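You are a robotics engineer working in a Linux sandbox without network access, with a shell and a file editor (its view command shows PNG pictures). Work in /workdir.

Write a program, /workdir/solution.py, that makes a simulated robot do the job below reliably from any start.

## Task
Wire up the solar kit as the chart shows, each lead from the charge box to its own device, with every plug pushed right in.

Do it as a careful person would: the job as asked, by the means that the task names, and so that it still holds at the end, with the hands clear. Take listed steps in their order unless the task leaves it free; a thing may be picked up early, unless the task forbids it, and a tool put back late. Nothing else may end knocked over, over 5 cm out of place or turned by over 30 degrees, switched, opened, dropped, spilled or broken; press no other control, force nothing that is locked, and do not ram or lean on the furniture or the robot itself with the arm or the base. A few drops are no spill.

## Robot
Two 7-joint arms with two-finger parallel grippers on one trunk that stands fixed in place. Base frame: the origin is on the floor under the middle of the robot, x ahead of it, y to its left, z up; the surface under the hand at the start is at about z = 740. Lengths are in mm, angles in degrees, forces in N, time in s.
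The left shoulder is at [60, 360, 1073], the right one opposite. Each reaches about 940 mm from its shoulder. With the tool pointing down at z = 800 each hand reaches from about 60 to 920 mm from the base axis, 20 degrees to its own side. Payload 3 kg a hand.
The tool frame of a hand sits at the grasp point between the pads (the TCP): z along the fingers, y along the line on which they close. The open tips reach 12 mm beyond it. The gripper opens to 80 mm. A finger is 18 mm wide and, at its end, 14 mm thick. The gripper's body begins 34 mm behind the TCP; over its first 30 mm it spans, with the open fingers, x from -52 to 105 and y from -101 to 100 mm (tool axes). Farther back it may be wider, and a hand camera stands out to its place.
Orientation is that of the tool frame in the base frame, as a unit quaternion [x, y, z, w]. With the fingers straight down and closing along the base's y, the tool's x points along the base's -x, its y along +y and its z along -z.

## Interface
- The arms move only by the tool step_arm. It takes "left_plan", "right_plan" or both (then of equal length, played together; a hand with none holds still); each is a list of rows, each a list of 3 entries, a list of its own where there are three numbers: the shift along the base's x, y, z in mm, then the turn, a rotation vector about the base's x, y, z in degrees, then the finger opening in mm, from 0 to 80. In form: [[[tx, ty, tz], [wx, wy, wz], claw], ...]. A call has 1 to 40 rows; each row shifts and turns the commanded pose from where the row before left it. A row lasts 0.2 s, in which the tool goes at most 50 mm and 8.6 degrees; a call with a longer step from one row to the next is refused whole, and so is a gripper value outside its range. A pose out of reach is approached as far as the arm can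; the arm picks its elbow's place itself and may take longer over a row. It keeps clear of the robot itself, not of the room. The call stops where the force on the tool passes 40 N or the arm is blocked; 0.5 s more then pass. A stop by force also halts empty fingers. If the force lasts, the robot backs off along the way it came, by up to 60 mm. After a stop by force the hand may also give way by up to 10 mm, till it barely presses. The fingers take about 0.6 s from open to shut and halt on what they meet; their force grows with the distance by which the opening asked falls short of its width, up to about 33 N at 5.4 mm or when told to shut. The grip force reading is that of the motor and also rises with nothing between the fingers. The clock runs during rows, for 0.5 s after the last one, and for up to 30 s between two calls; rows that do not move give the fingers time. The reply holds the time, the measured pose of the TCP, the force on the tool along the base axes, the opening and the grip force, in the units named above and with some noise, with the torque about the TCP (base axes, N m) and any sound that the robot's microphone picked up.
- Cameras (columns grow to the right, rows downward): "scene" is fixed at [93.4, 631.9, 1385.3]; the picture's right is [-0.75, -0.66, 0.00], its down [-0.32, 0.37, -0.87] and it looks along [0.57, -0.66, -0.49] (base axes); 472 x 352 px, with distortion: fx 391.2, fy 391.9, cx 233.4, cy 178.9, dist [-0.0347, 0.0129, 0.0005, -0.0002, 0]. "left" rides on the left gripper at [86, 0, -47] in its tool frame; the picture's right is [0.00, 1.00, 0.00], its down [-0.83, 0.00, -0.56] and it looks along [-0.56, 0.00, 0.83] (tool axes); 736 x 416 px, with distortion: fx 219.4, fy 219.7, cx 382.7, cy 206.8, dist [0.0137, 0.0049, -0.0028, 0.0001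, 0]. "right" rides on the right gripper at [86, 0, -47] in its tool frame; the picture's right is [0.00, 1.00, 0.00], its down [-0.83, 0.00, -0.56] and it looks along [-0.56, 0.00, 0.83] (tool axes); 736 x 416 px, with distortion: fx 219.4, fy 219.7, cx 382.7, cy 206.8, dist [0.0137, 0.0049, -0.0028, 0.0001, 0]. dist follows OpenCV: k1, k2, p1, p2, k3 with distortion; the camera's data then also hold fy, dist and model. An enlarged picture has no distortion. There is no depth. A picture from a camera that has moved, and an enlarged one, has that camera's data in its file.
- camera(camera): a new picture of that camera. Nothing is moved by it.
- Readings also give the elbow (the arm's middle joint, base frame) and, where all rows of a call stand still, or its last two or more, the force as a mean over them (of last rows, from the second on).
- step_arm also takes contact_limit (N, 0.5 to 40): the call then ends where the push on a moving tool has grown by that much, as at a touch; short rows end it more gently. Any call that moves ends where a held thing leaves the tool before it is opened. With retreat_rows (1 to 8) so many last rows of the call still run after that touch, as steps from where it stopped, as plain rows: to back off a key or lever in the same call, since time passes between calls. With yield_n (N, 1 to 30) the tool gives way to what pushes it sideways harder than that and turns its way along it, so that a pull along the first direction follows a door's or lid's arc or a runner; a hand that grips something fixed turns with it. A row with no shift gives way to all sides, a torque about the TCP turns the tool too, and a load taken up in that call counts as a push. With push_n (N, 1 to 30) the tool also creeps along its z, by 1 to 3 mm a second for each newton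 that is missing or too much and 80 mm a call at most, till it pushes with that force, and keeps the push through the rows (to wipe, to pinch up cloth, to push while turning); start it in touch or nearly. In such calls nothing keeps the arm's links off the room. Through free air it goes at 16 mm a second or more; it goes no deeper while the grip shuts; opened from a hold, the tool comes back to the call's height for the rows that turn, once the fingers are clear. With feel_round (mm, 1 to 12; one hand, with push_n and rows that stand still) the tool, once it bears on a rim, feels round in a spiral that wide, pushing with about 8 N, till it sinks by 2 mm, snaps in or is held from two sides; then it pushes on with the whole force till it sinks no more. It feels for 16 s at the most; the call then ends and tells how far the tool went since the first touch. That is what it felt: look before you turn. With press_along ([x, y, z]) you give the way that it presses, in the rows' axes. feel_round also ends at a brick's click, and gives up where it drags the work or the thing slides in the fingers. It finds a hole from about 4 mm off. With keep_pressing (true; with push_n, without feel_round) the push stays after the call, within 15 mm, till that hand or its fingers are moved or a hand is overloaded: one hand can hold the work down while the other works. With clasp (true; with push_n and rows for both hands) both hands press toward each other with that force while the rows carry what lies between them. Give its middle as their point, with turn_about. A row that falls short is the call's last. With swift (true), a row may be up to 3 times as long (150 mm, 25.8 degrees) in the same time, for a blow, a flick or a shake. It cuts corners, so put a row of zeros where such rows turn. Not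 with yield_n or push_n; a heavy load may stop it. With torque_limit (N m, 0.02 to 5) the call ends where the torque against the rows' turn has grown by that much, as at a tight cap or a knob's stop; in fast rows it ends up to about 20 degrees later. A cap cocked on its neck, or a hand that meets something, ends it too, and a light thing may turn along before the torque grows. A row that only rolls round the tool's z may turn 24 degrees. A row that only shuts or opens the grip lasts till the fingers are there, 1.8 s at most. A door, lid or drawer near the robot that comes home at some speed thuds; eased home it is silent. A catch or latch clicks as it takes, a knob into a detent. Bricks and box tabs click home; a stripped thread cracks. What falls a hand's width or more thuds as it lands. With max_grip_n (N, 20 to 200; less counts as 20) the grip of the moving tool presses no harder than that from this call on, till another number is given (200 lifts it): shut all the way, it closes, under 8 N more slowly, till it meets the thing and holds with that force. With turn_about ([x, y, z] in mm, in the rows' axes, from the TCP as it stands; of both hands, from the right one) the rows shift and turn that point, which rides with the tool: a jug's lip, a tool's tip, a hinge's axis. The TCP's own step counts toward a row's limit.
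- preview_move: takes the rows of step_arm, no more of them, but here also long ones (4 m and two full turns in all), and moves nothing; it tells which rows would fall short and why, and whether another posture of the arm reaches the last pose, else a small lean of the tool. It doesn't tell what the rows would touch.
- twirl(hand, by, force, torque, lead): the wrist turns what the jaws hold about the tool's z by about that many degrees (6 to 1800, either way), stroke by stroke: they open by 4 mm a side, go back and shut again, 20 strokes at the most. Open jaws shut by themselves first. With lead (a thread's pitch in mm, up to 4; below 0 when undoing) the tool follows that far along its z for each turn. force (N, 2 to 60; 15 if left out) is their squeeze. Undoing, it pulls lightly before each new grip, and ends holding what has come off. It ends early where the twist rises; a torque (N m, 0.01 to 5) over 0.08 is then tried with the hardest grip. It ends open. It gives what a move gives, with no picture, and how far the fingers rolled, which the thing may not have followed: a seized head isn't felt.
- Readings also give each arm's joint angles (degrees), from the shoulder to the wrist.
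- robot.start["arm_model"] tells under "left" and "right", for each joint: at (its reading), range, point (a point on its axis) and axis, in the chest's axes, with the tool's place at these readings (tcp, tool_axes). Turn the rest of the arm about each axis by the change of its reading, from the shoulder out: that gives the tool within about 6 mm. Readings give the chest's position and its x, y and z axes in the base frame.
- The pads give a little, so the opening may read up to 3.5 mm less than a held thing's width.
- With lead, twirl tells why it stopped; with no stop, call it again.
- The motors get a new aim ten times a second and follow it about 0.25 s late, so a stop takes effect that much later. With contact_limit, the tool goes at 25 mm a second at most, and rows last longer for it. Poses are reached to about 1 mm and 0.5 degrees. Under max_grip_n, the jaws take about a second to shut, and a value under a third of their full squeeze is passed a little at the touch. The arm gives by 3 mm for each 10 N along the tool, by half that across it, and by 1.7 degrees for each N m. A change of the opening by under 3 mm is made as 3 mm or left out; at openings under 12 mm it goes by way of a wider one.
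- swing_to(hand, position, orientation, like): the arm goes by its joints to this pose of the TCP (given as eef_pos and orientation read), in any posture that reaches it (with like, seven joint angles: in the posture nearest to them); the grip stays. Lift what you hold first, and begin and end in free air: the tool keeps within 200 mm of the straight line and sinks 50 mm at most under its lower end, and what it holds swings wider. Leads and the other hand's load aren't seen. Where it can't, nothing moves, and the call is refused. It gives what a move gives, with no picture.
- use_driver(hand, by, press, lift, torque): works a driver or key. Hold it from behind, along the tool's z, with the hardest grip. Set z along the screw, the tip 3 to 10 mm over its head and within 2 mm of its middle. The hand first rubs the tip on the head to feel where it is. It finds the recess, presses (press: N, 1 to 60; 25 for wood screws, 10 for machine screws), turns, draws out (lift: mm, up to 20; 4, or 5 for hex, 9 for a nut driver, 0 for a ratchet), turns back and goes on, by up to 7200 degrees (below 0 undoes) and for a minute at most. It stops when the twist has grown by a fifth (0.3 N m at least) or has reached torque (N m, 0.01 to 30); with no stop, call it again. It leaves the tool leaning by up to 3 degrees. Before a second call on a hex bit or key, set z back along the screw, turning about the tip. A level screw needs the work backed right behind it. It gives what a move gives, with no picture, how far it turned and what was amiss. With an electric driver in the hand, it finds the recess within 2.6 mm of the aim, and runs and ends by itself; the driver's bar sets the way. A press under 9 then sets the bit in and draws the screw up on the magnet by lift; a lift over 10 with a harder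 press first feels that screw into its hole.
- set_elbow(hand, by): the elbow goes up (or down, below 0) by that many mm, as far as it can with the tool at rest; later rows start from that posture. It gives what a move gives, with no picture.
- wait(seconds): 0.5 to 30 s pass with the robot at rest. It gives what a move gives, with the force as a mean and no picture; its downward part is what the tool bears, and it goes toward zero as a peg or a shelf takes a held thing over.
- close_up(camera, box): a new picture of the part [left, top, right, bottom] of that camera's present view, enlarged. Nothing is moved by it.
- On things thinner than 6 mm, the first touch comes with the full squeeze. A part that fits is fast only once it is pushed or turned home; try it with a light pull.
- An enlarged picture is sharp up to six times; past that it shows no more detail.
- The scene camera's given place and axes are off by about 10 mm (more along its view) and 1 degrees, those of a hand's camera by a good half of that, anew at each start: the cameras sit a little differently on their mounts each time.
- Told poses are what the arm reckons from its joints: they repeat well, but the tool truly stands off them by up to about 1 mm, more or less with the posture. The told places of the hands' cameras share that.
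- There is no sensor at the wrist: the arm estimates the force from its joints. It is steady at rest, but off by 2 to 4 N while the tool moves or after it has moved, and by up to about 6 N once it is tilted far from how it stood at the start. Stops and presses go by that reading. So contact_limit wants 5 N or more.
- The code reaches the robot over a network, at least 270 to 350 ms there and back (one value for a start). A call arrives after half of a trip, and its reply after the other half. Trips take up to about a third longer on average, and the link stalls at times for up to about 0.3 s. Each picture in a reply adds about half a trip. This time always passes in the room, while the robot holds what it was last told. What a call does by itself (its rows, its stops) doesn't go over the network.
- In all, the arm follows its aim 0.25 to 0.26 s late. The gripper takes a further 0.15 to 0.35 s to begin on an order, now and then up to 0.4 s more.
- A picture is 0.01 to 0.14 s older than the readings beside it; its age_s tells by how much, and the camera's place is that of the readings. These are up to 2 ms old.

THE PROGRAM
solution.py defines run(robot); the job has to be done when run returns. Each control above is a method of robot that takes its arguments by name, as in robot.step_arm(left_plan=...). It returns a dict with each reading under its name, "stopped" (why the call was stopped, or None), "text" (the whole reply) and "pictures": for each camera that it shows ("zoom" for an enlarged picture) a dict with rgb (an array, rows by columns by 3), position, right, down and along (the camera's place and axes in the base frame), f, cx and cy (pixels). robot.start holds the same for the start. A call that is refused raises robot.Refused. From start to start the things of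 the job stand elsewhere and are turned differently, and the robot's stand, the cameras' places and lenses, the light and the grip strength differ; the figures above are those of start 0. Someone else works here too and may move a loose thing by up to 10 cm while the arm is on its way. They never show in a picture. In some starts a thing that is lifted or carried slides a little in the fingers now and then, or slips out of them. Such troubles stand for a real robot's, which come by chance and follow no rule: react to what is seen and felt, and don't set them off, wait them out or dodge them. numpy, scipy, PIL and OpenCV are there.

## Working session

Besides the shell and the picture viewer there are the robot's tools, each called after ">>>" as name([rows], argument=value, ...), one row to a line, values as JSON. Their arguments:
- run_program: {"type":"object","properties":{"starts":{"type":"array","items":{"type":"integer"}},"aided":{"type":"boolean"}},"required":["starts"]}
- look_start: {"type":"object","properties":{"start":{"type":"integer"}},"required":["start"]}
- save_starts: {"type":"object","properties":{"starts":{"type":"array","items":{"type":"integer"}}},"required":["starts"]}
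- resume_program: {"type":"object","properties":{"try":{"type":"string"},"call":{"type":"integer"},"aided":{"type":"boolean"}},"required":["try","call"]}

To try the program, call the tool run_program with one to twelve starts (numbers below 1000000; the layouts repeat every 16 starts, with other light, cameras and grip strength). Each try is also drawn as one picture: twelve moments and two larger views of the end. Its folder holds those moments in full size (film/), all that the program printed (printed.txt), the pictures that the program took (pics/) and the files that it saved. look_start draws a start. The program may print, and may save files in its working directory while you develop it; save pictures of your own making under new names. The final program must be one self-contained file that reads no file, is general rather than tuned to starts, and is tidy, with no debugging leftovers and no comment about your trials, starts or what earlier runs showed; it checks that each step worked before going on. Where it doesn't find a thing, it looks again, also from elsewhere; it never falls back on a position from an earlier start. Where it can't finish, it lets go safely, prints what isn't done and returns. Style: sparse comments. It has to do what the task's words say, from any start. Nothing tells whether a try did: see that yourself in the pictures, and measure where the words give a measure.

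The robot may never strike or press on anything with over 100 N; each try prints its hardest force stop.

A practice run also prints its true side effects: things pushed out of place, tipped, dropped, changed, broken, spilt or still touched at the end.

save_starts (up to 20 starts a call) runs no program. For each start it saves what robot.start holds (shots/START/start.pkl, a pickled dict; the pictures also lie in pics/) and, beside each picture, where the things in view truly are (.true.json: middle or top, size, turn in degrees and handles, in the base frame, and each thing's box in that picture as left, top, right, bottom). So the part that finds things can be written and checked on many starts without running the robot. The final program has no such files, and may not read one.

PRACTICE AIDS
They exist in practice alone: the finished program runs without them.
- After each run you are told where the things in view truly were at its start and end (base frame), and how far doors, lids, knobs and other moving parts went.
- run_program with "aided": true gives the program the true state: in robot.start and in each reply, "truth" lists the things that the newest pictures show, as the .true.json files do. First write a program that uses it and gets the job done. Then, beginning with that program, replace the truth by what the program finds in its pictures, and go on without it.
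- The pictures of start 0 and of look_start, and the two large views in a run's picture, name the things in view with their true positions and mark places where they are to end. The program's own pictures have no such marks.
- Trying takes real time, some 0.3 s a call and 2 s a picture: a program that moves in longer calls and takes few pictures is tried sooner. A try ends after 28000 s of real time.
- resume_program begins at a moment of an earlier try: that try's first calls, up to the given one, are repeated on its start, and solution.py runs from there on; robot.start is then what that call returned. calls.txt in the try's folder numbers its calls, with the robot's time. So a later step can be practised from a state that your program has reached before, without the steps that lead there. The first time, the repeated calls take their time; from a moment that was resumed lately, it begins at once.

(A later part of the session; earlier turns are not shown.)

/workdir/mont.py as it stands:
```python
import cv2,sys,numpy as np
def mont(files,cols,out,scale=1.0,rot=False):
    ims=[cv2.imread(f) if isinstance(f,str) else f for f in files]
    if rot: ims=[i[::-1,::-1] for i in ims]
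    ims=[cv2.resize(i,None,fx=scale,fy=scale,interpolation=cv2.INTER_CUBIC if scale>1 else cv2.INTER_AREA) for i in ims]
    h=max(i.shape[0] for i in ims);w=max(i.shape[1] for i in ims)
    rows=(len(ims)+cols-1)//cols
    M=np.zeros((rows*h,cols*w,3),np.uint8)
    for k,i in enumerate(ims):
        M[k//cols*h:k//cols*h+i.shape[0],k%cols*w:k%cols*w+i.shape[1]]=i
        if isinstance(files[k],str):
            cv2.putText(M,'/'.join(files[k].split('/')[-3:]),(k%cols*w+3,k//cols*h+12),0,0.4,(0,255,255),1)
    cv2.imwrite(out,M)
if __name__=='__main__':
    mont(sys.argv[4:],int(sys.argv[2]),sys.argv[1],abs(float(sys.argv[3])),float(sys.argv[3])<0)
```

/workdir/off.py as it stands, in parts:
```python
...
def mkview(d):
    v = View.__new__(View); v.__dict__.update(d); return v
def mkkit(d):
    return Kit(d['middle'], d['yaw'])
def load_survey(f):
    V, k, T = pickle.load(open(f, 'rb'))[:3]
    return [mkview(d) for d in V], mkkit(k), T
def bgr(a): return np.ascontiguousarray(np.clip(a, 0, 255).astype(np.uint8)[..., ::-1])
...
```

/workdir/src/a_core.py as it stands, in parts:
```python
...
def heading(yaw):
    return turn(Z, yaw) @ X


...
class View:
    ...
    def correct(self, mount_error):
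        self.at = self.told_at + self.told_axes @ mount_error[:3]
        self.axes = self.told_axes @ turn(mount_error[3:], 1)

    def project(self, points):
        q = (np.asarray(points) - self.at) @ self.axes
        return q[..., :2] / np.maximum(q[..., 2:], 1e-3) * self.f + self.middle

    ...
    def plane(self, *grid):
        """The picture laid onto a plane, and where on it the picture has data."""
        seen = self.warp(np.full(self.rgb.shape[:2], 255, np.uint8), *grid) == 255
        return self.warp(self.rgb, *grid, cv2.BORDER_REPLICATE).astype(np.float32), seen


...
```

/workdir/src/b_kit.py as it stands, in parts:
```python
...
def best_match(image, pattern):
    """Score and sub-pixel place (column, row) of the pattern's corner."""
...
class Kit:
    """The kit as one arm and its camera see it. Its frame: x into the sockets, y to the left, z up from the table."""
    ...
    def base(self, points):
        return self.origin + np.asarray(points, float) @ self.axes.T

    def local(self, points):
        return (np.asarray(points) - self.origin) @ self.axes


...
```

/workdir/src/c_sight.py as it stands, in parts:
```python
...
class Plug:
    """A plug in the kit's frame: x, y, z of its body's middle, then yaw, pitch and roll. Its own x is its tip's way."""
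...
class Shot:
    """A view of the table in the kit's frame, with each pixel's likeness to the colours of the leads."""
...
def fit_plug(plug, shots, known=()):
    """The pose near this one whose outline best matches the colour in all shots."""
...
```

>>> run_program(starts=[39,31,18,24,26,17], aided=true)

```text
start 39: the program ran to its end; ended at 98 s after 65 calls; force stops 0; side effects: none; picture: runs/012_start39/film.png
truly, at the start (base frame, mm): yellow lead middle [567.0, -163.0, 743.0]; yellow plug middle [528.0, -12.0, 747.0], turned 8.0 degrees; yellow plug middle [562.0, -7.0, 747.0], turned 8.0 degrees; red lead middle [718.0, 324.0, 743.0]; red plug middle [700.0, 169.0, 747.0], turned 180.0 degrees; red plug middle [734.0, 169.0, 747.0], turned 180.0 degrees; white lead middle [680.0, -125.0, 742.0]; white plug middle [683.0, 33.0, 747.0], turned -23.0 degrees; white plug middle [714.0, 19.0, 747.0], turned -23.0 degrees; green lead middle [484.0, 382.0, 743.0]; green plug middle [548.0, 240.0, 747.0], turned -149.0 degrees; green plug middle [577.0, 257.0, 747.0], turned -149.0 degrees; black lead middle [600.0, 269.0, 742.0]; black plug middle [587.0, 117.0, 746.0], turned -144.0 degrees; black plug middle [614.0, 137.0, 746.0], turned -144.0 degrees; blue lead middle [641.0, -199.0, 742.0]
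truly, at the end (base frame, mm): yellow lead middle [567.0, -163.0, 743.0]; yellow plug middle [528.0, -12.0, 747.0], turned 8.0 degrees; yellow plug middle [562.0, -7.0, 747.0], turned 8.0 degrees; red lead middle [718.0, 324.0, 743.0]; red plug middle [700.0, 169.0, 747.0], turned 180.0 degrees; red plug middle [734.0, 169.0, 747.0], turned 180.0 degrees; white lead middle [680.0, -125.0, 742.0]; white plug middle [683.0, 33.0, 747.0], turned -23.0 degrees; white plug middle [714.0, 19.0, 747.0], turned -23.0 degrees; green lead middle [484.0, 382.0, 743.0]; green plug middle [548.0, 240.0, 747.0], turned -149.0 degrees; green plug middle [577.0, 257.0, 747.0], turned -149.0 degrees; black lead middle [600.0, 269.0, 742.0]; black plug middle [587.0, 117.0, 746.0], turned -144.0 degrees; black plug middle [614.0, 137.0, 746.0], turned -144.0 degrees; blue lead middle [641.0, -199.0, 742.0]

start 31: the program ran to its end; ended at 96 s after 65 calls; force stops 0; side effects: none; picture: runs/012_start31/film.png
truly, at the start (base frame, mm): yellow lead middle [600.0, -296.0, 743.0]; yellow plug middle [505.0, -173.0, 747.0], turned 31.0 degrees; yellow plug middle [534.0, -155.0, 747.0], turned 31.0 degrees; red lead middle [705.0, 229.0, 743.0]; red plug middle [704.0, 74.0, 747.0], turned -174.0 degrees; red plug middle [737.0, 77.0, 747.0], turned -174.0 degrees; white lead middle [698.0, -199.0, 742.0]; white plug middle [673.0, -49.0, 747.0], turned 1.0 degrees; white plug middle [707.0, -49.0, 747.0], turned 1.0 degrees; green lead middle [514.0, 208.0, 743.0]; green plug middle [545.0, 56.0, 747.0], turned -162.0 degrees; green plug middle [577.0, 66.0, 747.0], turned -162.0 degrees; black lead middle [652.0, 4.0, 745.0]; black plug middle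 [682.0, -120.0, 746.0], turned 158.0 degrees; black plug middle [713.0, -133.0, 746.0], turned 158.0 degrees; blue lead middle [507.0, -184.0, 744.0]
truly, at the end (base frame, mm): yellow lead middle [600.0, -296.0, 743.0]; yellow plug middle [505.0, -173.0, 747.0], turned 31.0 degrees; yellow plug middle [534.0, -155.0, 747.0], turned 31.0 degrees; red lead middle [705.0, 229.0, 743.0]; red plug middle [704.0, 74.0, 747.0], turned -174.0 degrees; red plug middle [737.0, 77.0, 747.0], turned -174.0 degrees; white lead middle [698.0, -199.0, 742.0]; white plug middle [673.0, -49.0, 747.0], turned 1.0 degrees; white plug middle [707.0, -49.0, 747.0], turned 1.0 degrees; green lead middle [514.0, 208.0, 743.0]; green plug middle [545.0, 56.0, 747.0], turned -162.0 degrees; green plug middle [577.0, 66.0, 747.0], turned -162.0 degrees; black lead middle [652.0, 4.0, 745.0]; black plug middle [682.0, -120.0, 746.0], turned 158.0 degrees; black plug middle [713.0, -133.0, 746.0], turned 158.0 degrees; blue lead middle [507.0, -184.0, 744.0]

start 18: the program ran to its end; ended at 91 s after 65 calls; force stops 0; side effects: none; picture: runs/012_start18/film.png
truly, at the start (base frame, mm): yellow lead middle [627.0, -221.0, 745.0]; yellow plug middle [526.0, -100.0, 747.0], turned 30.0 degrees; yellow plug middle [557.0, -85.0, 747.0], turned 28.0 degrees; red lead middle [655.0, 178.0, 743.0]; red plug middle [630.0, 30.0, 747.0], turned -175.0 degrees; red plug middle [665.0, 19.0, 747.0], turned -179.0 degrees; white lead middle [677.0, -185.0, 745.0]; white plug middle [701.0, -32.0, 747.0], turned -15.0 degrees; white plug middle [734.0, -40.0, 747.0], turned -18.0 degrees; green lead middle [545.0, 313.0, 743.0]; green plug middle [514.0, 157.0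, 747.0], turned 172.0 degrees; green plug middle [550.0, 162.0, 747.0], turned -179.0 degrees; black lead middle [613.0, 285.0, 742.0]; black plug middle [606.0, 122.0, 746.0], turned -173.0 degrees; black plug middle [656.0, 144.0, 746.0], turned 174.0 degrees; blue lead middle [627.0, -225.0, 744.0]
truly, at the end (base frame, mm): yellow lead middle [627.0, -221.0, 745.0]; yellow plug middle [526.0, -100.0, 747.0], turned 30.0 degrees; yellow plug middle [557.0, -85.0, 747.0], turned 28.0 degrees; red lead middle [655.0, 178.0, 743.0]; red plug middle [630.0, 30.0, 747.0], turned -175.0 degrees; red plug middle [665.0, 19.0, 747.0], turned -179.0 degrees; white lead middle [677.0, -185.0, 745.0]; white plug middle [701.0, -32.0, 747.0], turned -15.0 degrees; white plug middle [734.0, -40.0, 747.0], turned -18.0 degrees; green lead middle [545.0, 313.0, 743.0]; green plug middle [514.0, 157.0, 747.0], turned 172.0 degrees; green plug middle [550.0, 162.0, 747.0], turned -179.0 degrees; black lead middle [613.0, 285.0, 742.0]; black plug middle [606.0, 122.0, 746.0], turned -173.0 degrees; black plug middle [656.0, 144.0, 746.0], turned 174.0 degrees; blue lead middle [627.0, -225.0, 744.0]

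start 24: the program ran to its end; ended at 95 s after 65 calls; force stops 0; side effects: none; picture: runs/012_start24/film.png
truly, at the start (base frame, mm): yellow lead middle [571.0, -316.0, 743.0]; yellow plug middle [495.0, -180.0, 747.0], turned 23.0 degrees; yellow plug middle [526.0, -167.0, 747.0], turned 23.0 degrees; red lead middle [623.0, 208.0, 744.0]; red plug middle [640.0, 52.0, 748.0], turned -171.0 degrees; red plug middle [669.0, 61.0, 747.0], turned -168.0 degrees; white lead middle [673.0, -329.0, 743.0]; white plug middle [630.0, -182.0, 747.0], turned 14.0 degrees; white plug middle [663.0, -174.0, 747.0], turned 14.0 degrees; green lead middle [542.0, 68.0, 744.0]; green plug middle [435.0, -46.0, 747.0], turned 143.0 degrees; green plug middle [463.0, -66.0, 747.0], turned 143.0 degrees; black lead middle [640.0, 135.0, 743.0]; black plug middle [625.0, -20.0, 746.0], turned -180.0 degrees; black plug middle [659.0, -19.0, 746.0], turned -179.0 degrees; blue lead middle [638.0, -240.0, 742.0]
truly, at the end (base frame, mm): yellow lead middle [571.0, -316.0, 743.0]; yellow plug middle [495.0, -180.0, 747.0], turned 23.0 degrees; yellow plug middle [526.0, -167.0, 747.0], turned 23.0 degrees; red lead middle [623.0, 208.0, 744.0]; red plug middle [640.0, 52.0, 748.0], turned -171.0 degrees; red plug middle [669.0, 61.0, 747.0], turned -168.0 degrees; white lead middle [673.0, -329.0, 743.0]; white plug middle [630.0, -182.0, 747.0], turned 14.0 degrees; white plug middle [663.0, -174.0, 747.0], turned 14.0 degrees; green lead middle [542.0, 68.0, 744.0]; green plug middle [435.0, -46.0, 747.0], turned 143.0 degrees; green plug middle [463.0, -66.0, 747.0], turned 143.0 degrees; black lead middle [640.0, 135.0, 743.0]; black plug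 middle [625.0, -20.0, 746.0], turned -180.0 degrees; black plug middle [659.0, -19.0, 746.0], turned -179.0 degrees; blue lead middle [638.0, -240.0, 742.0]

start 26: the program ran to its end; ended at 91 s after 65 calls; force stops 0; side effects: none; picture: runs/012_start26/film.png
truly, at the start (base frame, mm): yellow lead middle [556.0, -222.0, 743.0]; yellow plug middle [479.0, -86.0, 747.0], turned 23.0 degrees; yellow plug middle [511.0, -73.0, 747.0], turned 23.0 degrees; red lead middle [663.0, 280.0, 742.0]; red plug middle [654.0, 132.0, 747.0], turned 166.0 degrees; red plug middle [687.0, 124.0, 747.0], turned 166.0 degrees; white lead middle [665.0, -219.0, 743.0]; white plug middle [638.0, -66.0, 747.0], turned 3.0 degrees; white plug middle [672.0, -64.0, 747.0], turned 3.0 degrees; green lead middle [430.0, 190.0, 743.0]; green plug middle [458.0, 37.0, 747.0], turned -164.0 degrees; green plug middle [490.0, 46.0, 747.0], turned -164.0 degrees; black lead middle [560.0, 311.0, 742.0]; black plug middle [569.0, 156.0, 746.0], turned -170.0 degrees; black plug middle [603.0, 162.0, 746.0], turned -170.0 degrees; blue lead middle [597.0, -98.0, 742.0]
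truly, at the end (base frame, mm): yellow lead middle [556.0, -222.0, 743.0]; yellow plug middle [479.0, -86.0, 747.0], turned 23.0 degrees; yellow plug middle [511.0, -73.0, 747.0], turned 23.0 degrees; red lead middle [663.0, 280.0, 742.0]; red plug middle [654.0, 132.0, 747.0], turned 166.0 degrees; red plug middle [687.0, 124.0, 747.0], turned 166.0 degrees; white lead middle [665.0, -219.0, 743.0]; white plug middle [638.0, -66.0, 747.0], turned 3.0 degrees; white plug middle [672.0, -64.0, 747.0], turned 3.0 degrees; green lead middle [430.0, 190.0, 743.0]; green plug middle [458.0, 37.0, 747.0], turned -164.0 degrees; green plug middle [490.0, 46.0, 747.0], turned -164.0 degrees; black lead middle [560.0, 311.0, 742.0]; black plug middle [569.0, 156.0, 746.0], turned -170.0 degrees; black plug middle [603.0, 162.0, 746.0], turned -170.0 degrees; blue lead middle [597.0, -98.0, 742.0]

start 17: the program ran to its end; ended at 94 s after 65 calls; force stops 0; side effects: none; picture: runs/012_start17/film.png
truly, at the start (base frame, mm): yellow lead middle [589.0, -284.0, 743.0]; yellow plug middle [531.0, -139.0, 747.0], turned 16.0 degrees; yellow plug middle [564.0, -130.0, 747.0], turned 16.0 degrees; red lead middle [705.0, 302.0, 743.0]; red plug middle [705.0, 146.0, 747.0], turned -174.0 degrees; red plug middle [739.0, 150.0, 747.0], turned -173.0 degrees; white lead middle [687.0, -254.0, 744.0]; white plug middle [702.0, -99.0, 747.0], turned -12.0 degrees; white plug middle [736.0, -106.0, 747.0], turned -8.0 degrees; green lead middle [608.0, 166.0, 743.0]; green plug middle [501.0, 51.0, 747.0], turned 146.0 degrees; green plug middle [529.0, 32.0, 747.0], turned 144.0 degrees; black lead middle [572.0, 186.0, 744.0]; black plug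 middle [634.0, 43.0, 746.0], turned -151.0 degrees; black plug middle [665.0, 63.0, 746.0], turned -158.0 degrees; blue lead middle [714.0, -174.0, 742.0]
truly, at the end (base frame, mm): yellow lead middle [589.0, -284.0, 743.0]; yellow plug middle [531.0, -139.0, 747.0], turned 16.0 degrees; yellow plug middle [564.0, -130.0, 747.0], turned 16.0 degrees; red lead middle [705.0, 302.0, 743.0]; red plug middle [705.0, 146.0, 747.0], turned -174.0 degrees; red plug middle [739.0, 150.0, 747.0], turned -173.0 degrees; white lead middle [687.0, -254.0, 744.0]; white plug middle [702.0, -99.0, 747.0], turned -12.0 degrees; white plug middle [736.0, -106.0, 747.0], turned -8.0 degrees; green lead middle [608.0, 166.0, 743.0]; green plug middle [501.0, 51.0, 747.0], turned 146.0 degrees; green plug middle [529.0, 32.0, 747.0], turned 144.0 degrees; black lead middle [572.0, 186.0, 744.0]; black plug middle [634.0, 43.0, 746.0], turned -151.0 degrees; black plug middle [665.0, 63.0, 746.0], turned -158.0 degrees; blue lead middle [714.0, -174.0, 742.0]
```

```bash
cd /workdir; grep -h calib runs/012*/dbg.txt; python3 - <<'EOF'
from off import *
ims=[];W=[]
for f in sorted(glob.glob('runs/012*/d*calib.pkl')):
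    seen,F,k,mat,max_,me,w=pickle.load(open(f,'rb'))
    v=mkview(F[2]); R=v.told_axes@max_.T; p=v.told_at-R@mat
    ims.append(bgr(v.plane(p+R@[9,85,-35],-R[:,1]*.24,R[:,2]*.24,(210,710))[0]*1.2))
mont(ims[:8],2,'v/a.png')
for f in sorted(glob.glob('runs/012*/d*wall.pkl'))[:8]:
    V,kit,T=load_survey(f)
    for v in V:
        y=kit.local(v.at)[1]
        W.append(bgr(v.plane(kit.base([0,y+125,135]),-Y*.5,-Z*.5,(250,500))[0]))
mont(W[:12],3,'v/b.png')
EOF
```

```text
26 calib right [6, 6, 6, 6, 6, 6, 6, 6] [ 3.26 -0.72 -1.49  0.42 -0.44  0.03] [768.68  20.2  790.96] 0.14 0.24
72 calib left [6, 6, 6, 6, 6, 6, 6, 6] [-0.63 -0.68 -2.94 -0.09  0.86 -0.32] [769.93  19.86 791.91] -0.01 0.11
25 calib right [6, 6, 6, 6, 6, 6, 6, 6] [ 1.15 -7.26  5.92 -0.33  0.19  0.09] [769.45  20.52 790.95] -0.23 0.05
70 calib left [6, 6, 6, 6, 6, 6, 6, 6] [ 1.28 -0.54 -9.37 -0.01 -0.49  0.02] [769.31  19.47 790.74] -0.26 0.2
26 calib right [6, 6, 6, 6, 6, 6, 6, 6] [ 6.07  0.97 -7.1   0.61 -0.18  0.13] [720.67 -30.26 791.14] -0.25 0.15
72 calib left [6, 6, 6, 6, 6, 6, 6, 6] [0.36 0.21 2.32 0.24 0.14 0.1 ] [719.82 -30.22 791.42] -0.07 0.1
26 calib right [6, 6, 6, 6, 6, 6, 6, 6] [ 1.35  2.2  -7.48  0.4   0.07 -0.33] [719.3   69.95 791.11] -0.02 0.14
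70 calib left [6, 6, 6, 6, 6, 6, 6, 6] [-0.99  1.67  5.07 -0.27  0.5   0.16] [719.12  69.45 791.24] -0.16 0.12
26 calib right [6, 6, 6, 6, 6, 6, 6, 6] [-1.56  6.03 -5.12 -0.24  0.01  0.14] [770.52 -80.81 791.35] -0.15 0.1
73 calib left [6, 6, 6, 6, 6, 6, 6, 6] [ 0.97  4.25 -2.68  0.05 -0.65 -0.23] [769.54 -80.09 791.28] -0.08 0.06
28 calib right [6, 6, 6, 6, 6, 6, 6, 6] [-5.86 -3.45 -2.26 -0.31 -0.27 -0.42] [768.89  68.64 790.7 ] -0.03 0.08
75 calib left [6, 6, 6, 6, 6, 6, 6, 6] [-1.58  2.1   9.59  0.4  -0.45  0.26] [769.41  69.83 790.94] -0.05 0.13
```

View /workdir/v/a.png

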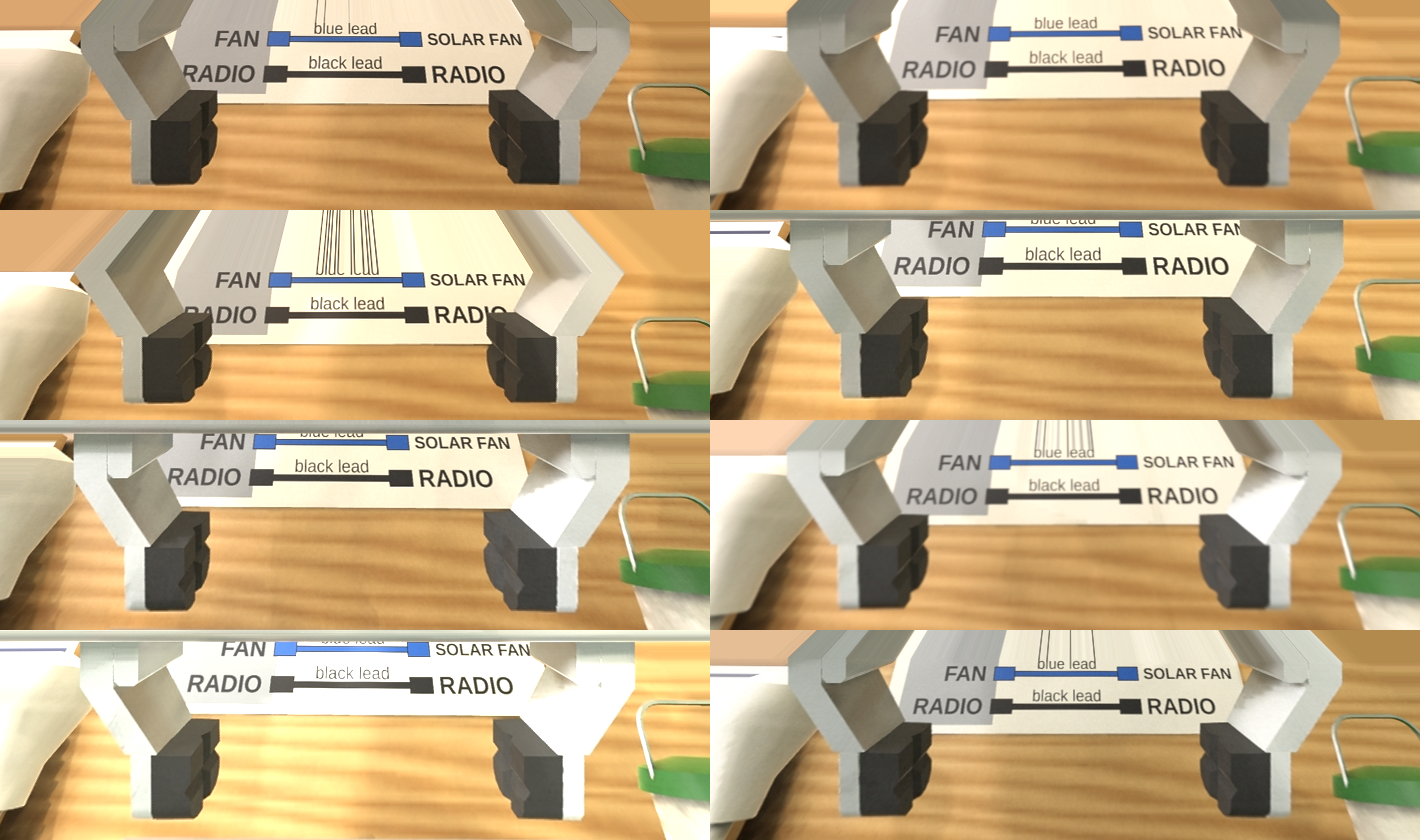

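View /workdir/v/b.png

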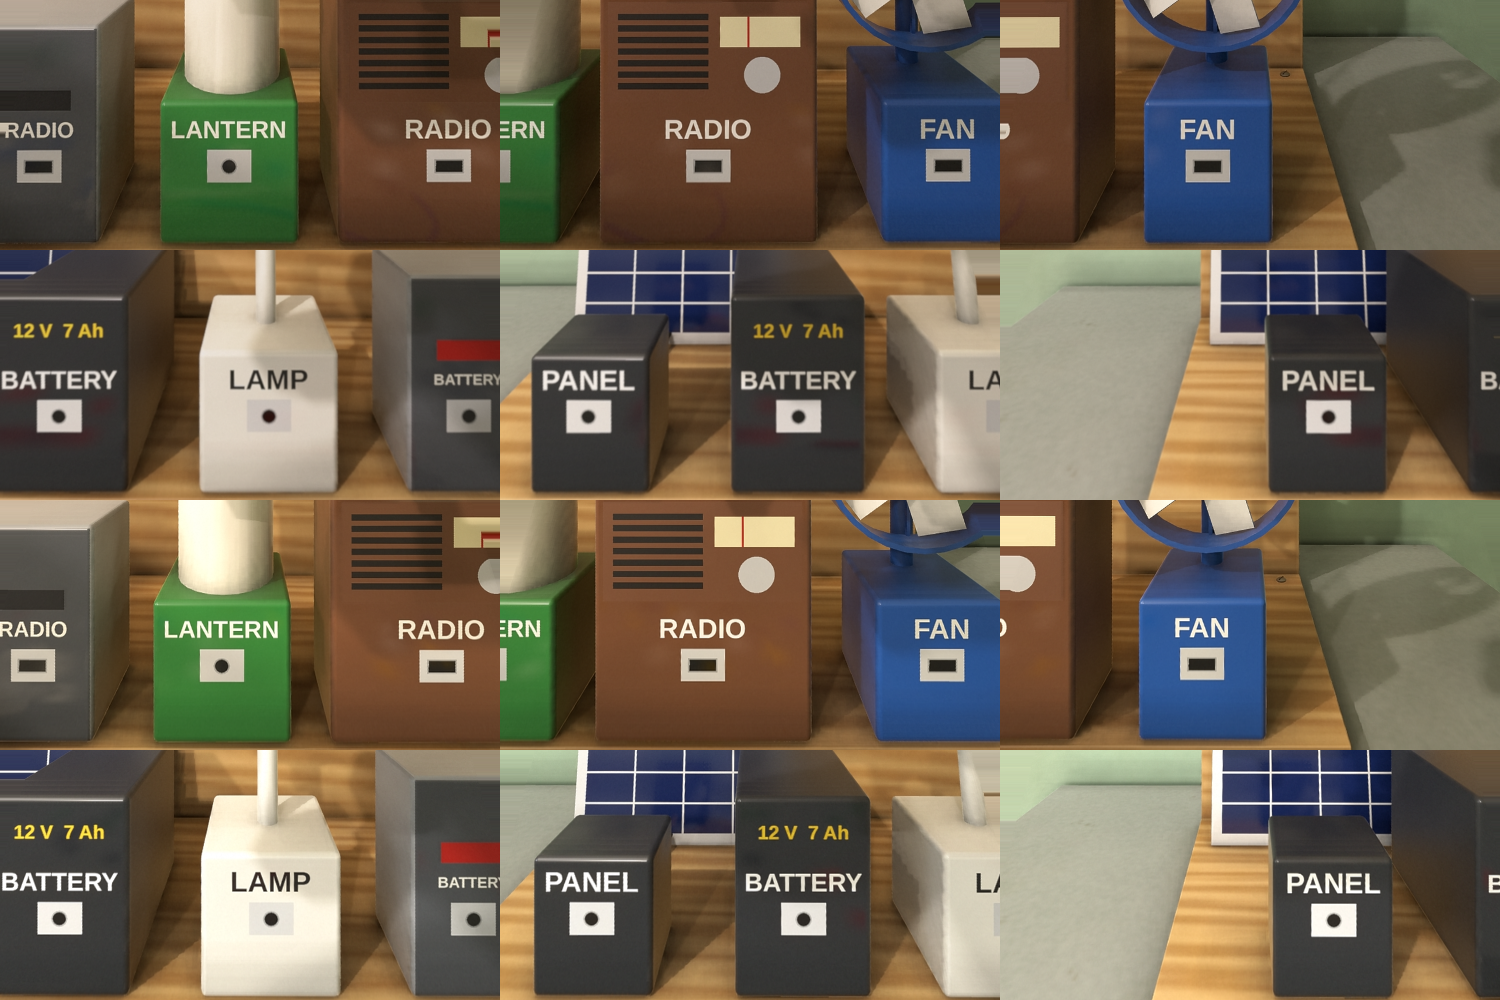

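```bash
cd /workdir && cat > t4.py <<'EOF'
from off import *
def pads(v,mat,max_):
    R=v.told_axes@max_.T; p=v.told_at-R@mat; out=[]
    z,y=np.mgrid[-20:50,-30:18]*0.2
    pat=cv2.GaussianBlur(((z<0)|(y>0)).astype(np.float32),(0,0),1.2)
    for s in (1,-1):
        img,_=v.plane(p+R@[9,s*(50-6-4),-5.5-4-4],R[:,1]*s*.2,R[:,2]*.2,(110,88))
        sc,(c,r)=best_match(img.mean(2),pat)
        out.append((sc,s*(46+c*.2),-9.5+r*.2,v.project(p+R@[9,s*(46+c*.2),-9.5+r*.2])))
    return out,p,R
A=[]
for f in sorted(glob.glob('runs/012*/d*calib.pkl')):
    seen,F,k,mat,max_,me,w=pickle.load(open(f,'rb'))
    v=mkview(F[2]); o,p,R=pads(v,mat,max_)
    true=np.array([round(k['middle'][0],-1),round(k['middle'][1],-1),792])
    seen=[(mkview(d),s) for d,s in seen]
    def misfit(x):
        parts=[x[:3]/30,x[3:6]/2,x[9:]/30]
        for view,s in seen:
            view.correct(x[:6]); parts.append((view.project(x[6:9]+s[:,:1]*heading(x[9]+90))-s[:,1:]).ravel()*250/view.f)
        v.correct(x[:6])
        for s,q in zip((1,-1),o):
            parts+= [(v.project(p+R@[9,s*PY,PZ])-q[3])*250/v.f]*3
        return np.concatenate(parts)
    PY,PZ=50.0,-5.0
    x=least_squares(misfit,np.r_[me,k['middle'],k['yaw']],loss='soft_l1',f_scale=.5).x
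    res=[]
    for m,kit in ((me,mkkit(k)),(x[:6],Kit(x[6:9],x[9]))):
        V,_,T=load_survey(f[:-13]+'%03d_survey.pkl'%(int(f[-13:-10])+1))
        for u in V: u.correct(m)
        S=[Shot(u,kit) for u in V]; e=[]
        for t in T:
            if t['name'] in('red plug','green plug','yellow plug'):
                q=fit_plug(Plug(t['name'][:-5],[*kit.local(t['centre']),t['yaw']+90,0,0]),S); e.append(q.at-kit.local(t['centre']))
        res.append(np.mean(e,0))
    print(f[9:21],'%.2f'%min(o[0][0],o[1][0]),np.array([o[0][1],o[1][1],o[0][2],o[1][2]]),'kit',k['middle']-true,x[6:9]-true,'plug',*res)
    A.append(np.r_[k['middle']-true,x[6:9]-true,res[0],res[1]])
print(np.mean(A,0));print(np.std(A,0))
EOF
python3 t4.py
```

```text
start17/d001 0.89 [ 48.85 -49.09  -7.44  -7.08] kit [-1.32  0.2  -1.04] [-1.38  0.06 -2.2 ] plug [-0.31 -0.73 -1.56] [-0.88 -0.75 -1.51]
start17/d004 0.89 [ 49.36 -49.04  -7.42  -6.69] kit [-0.07 -0.14 -0.09] [-0.06 -0.61 -1.1 ] plug [0.57 0.04 0.16] [ 0.55 -0.16 -0.66]
start18/d001 0.89 [ 50.87 -48.35  -5.35  -5.41] kit [-0.55  0.52 -1.05] [-0.66 -0.17 -1.29] plug [-0.79  0.43 -1.33] [-0.92  0.2  -1.19]
start18/d004 0.86 [ 48.85 -49.85  -7.54  -6.53] kit [-0.69 -0.53 -1.26] [-0.65 -0.76 -2.21] plug [-0.85  0.02 -0.81] [-1.02 -0.34 -2.13]
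start24/d001 0.78 [ 50.31 -48.48  -4.65  -5.01] kit [ 0.67 -0.26 -0.86] [ 0.3  -0.56 -0.84] plug [ 0.48  0.04 -0.95] [ 0.28 -0.03 -0.64]
start24/d004 0.82 [ 49.41 -49.21  -6.96  -5.73] kit [-0.18 -0.22 -0.58] [-0.22 -0.85 -1.15] plug [-0.41 -0.03 -0.4 ] [ 0.01 -0.37 -1.29]
start26/d001 0.81 [ 48.8  -49.94  -5.16  -5.95] kit [-0.7  -0.05 -0.89] [-0.87  0.57 -1.17] plug [-0.44 -0.18 -0.92] [-0.72  0.12 -0.92]
start26/d004 0.84 [ 49.21 -49.39  -6.06  -6.36] kit [-0.88 -0.55 -0.76] [-0.96 -0.33 -1.38] plug [-0.85 -0.5  -0.48] [-1.32 -0.31 -0.2 ]
start31/d001 0.81 [ 49.   -49.15  -5.2   -6.43] kit [ 0.52 -0.81 -0.65] [ 0.23 -0.29 -1.02] plug [ 0.54 -0.57 -0.4 ] [ 1.24  0.02 -0.27]
start31/d004 0.82 [ 49.68 -49.34  -5.77  -6.18] kit [-0.46 -0.09 -0.72] [-0.5   0.02 -1.15] plug [-0.43  0.21 -0.63] [-0.5   0.15 -0.19]
start39/d001 0.88 [ 49.2  -50.44  -5.47  -5.3 ] kit [-1.11 -1.36 -1.3 ] [-1.13 -1.13 -1.49] plug [-1.42 -1.4  -0.95] [-1.59 -1.38 -0.99]
start39/d004 0.89 [ 50.06 -49.43  -5.61  -5.63] kit [-0.59 -0.17 -1.06] [-0.57 -0.36 -1.35] plug [-0.75 -0.34 -0.88] [-0.86 -0.44 -0.93]
[-0.45 -0.29 -0.86 -0.54 -0.37 -1.36 -0.39 -0.25 -0.76 -0.48 -0.27 -0.91]
[0.57 0.46 0.32 0.5  0.44 0.41 0.6  0.47 0.44 0.8  0.43 0.55]
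```

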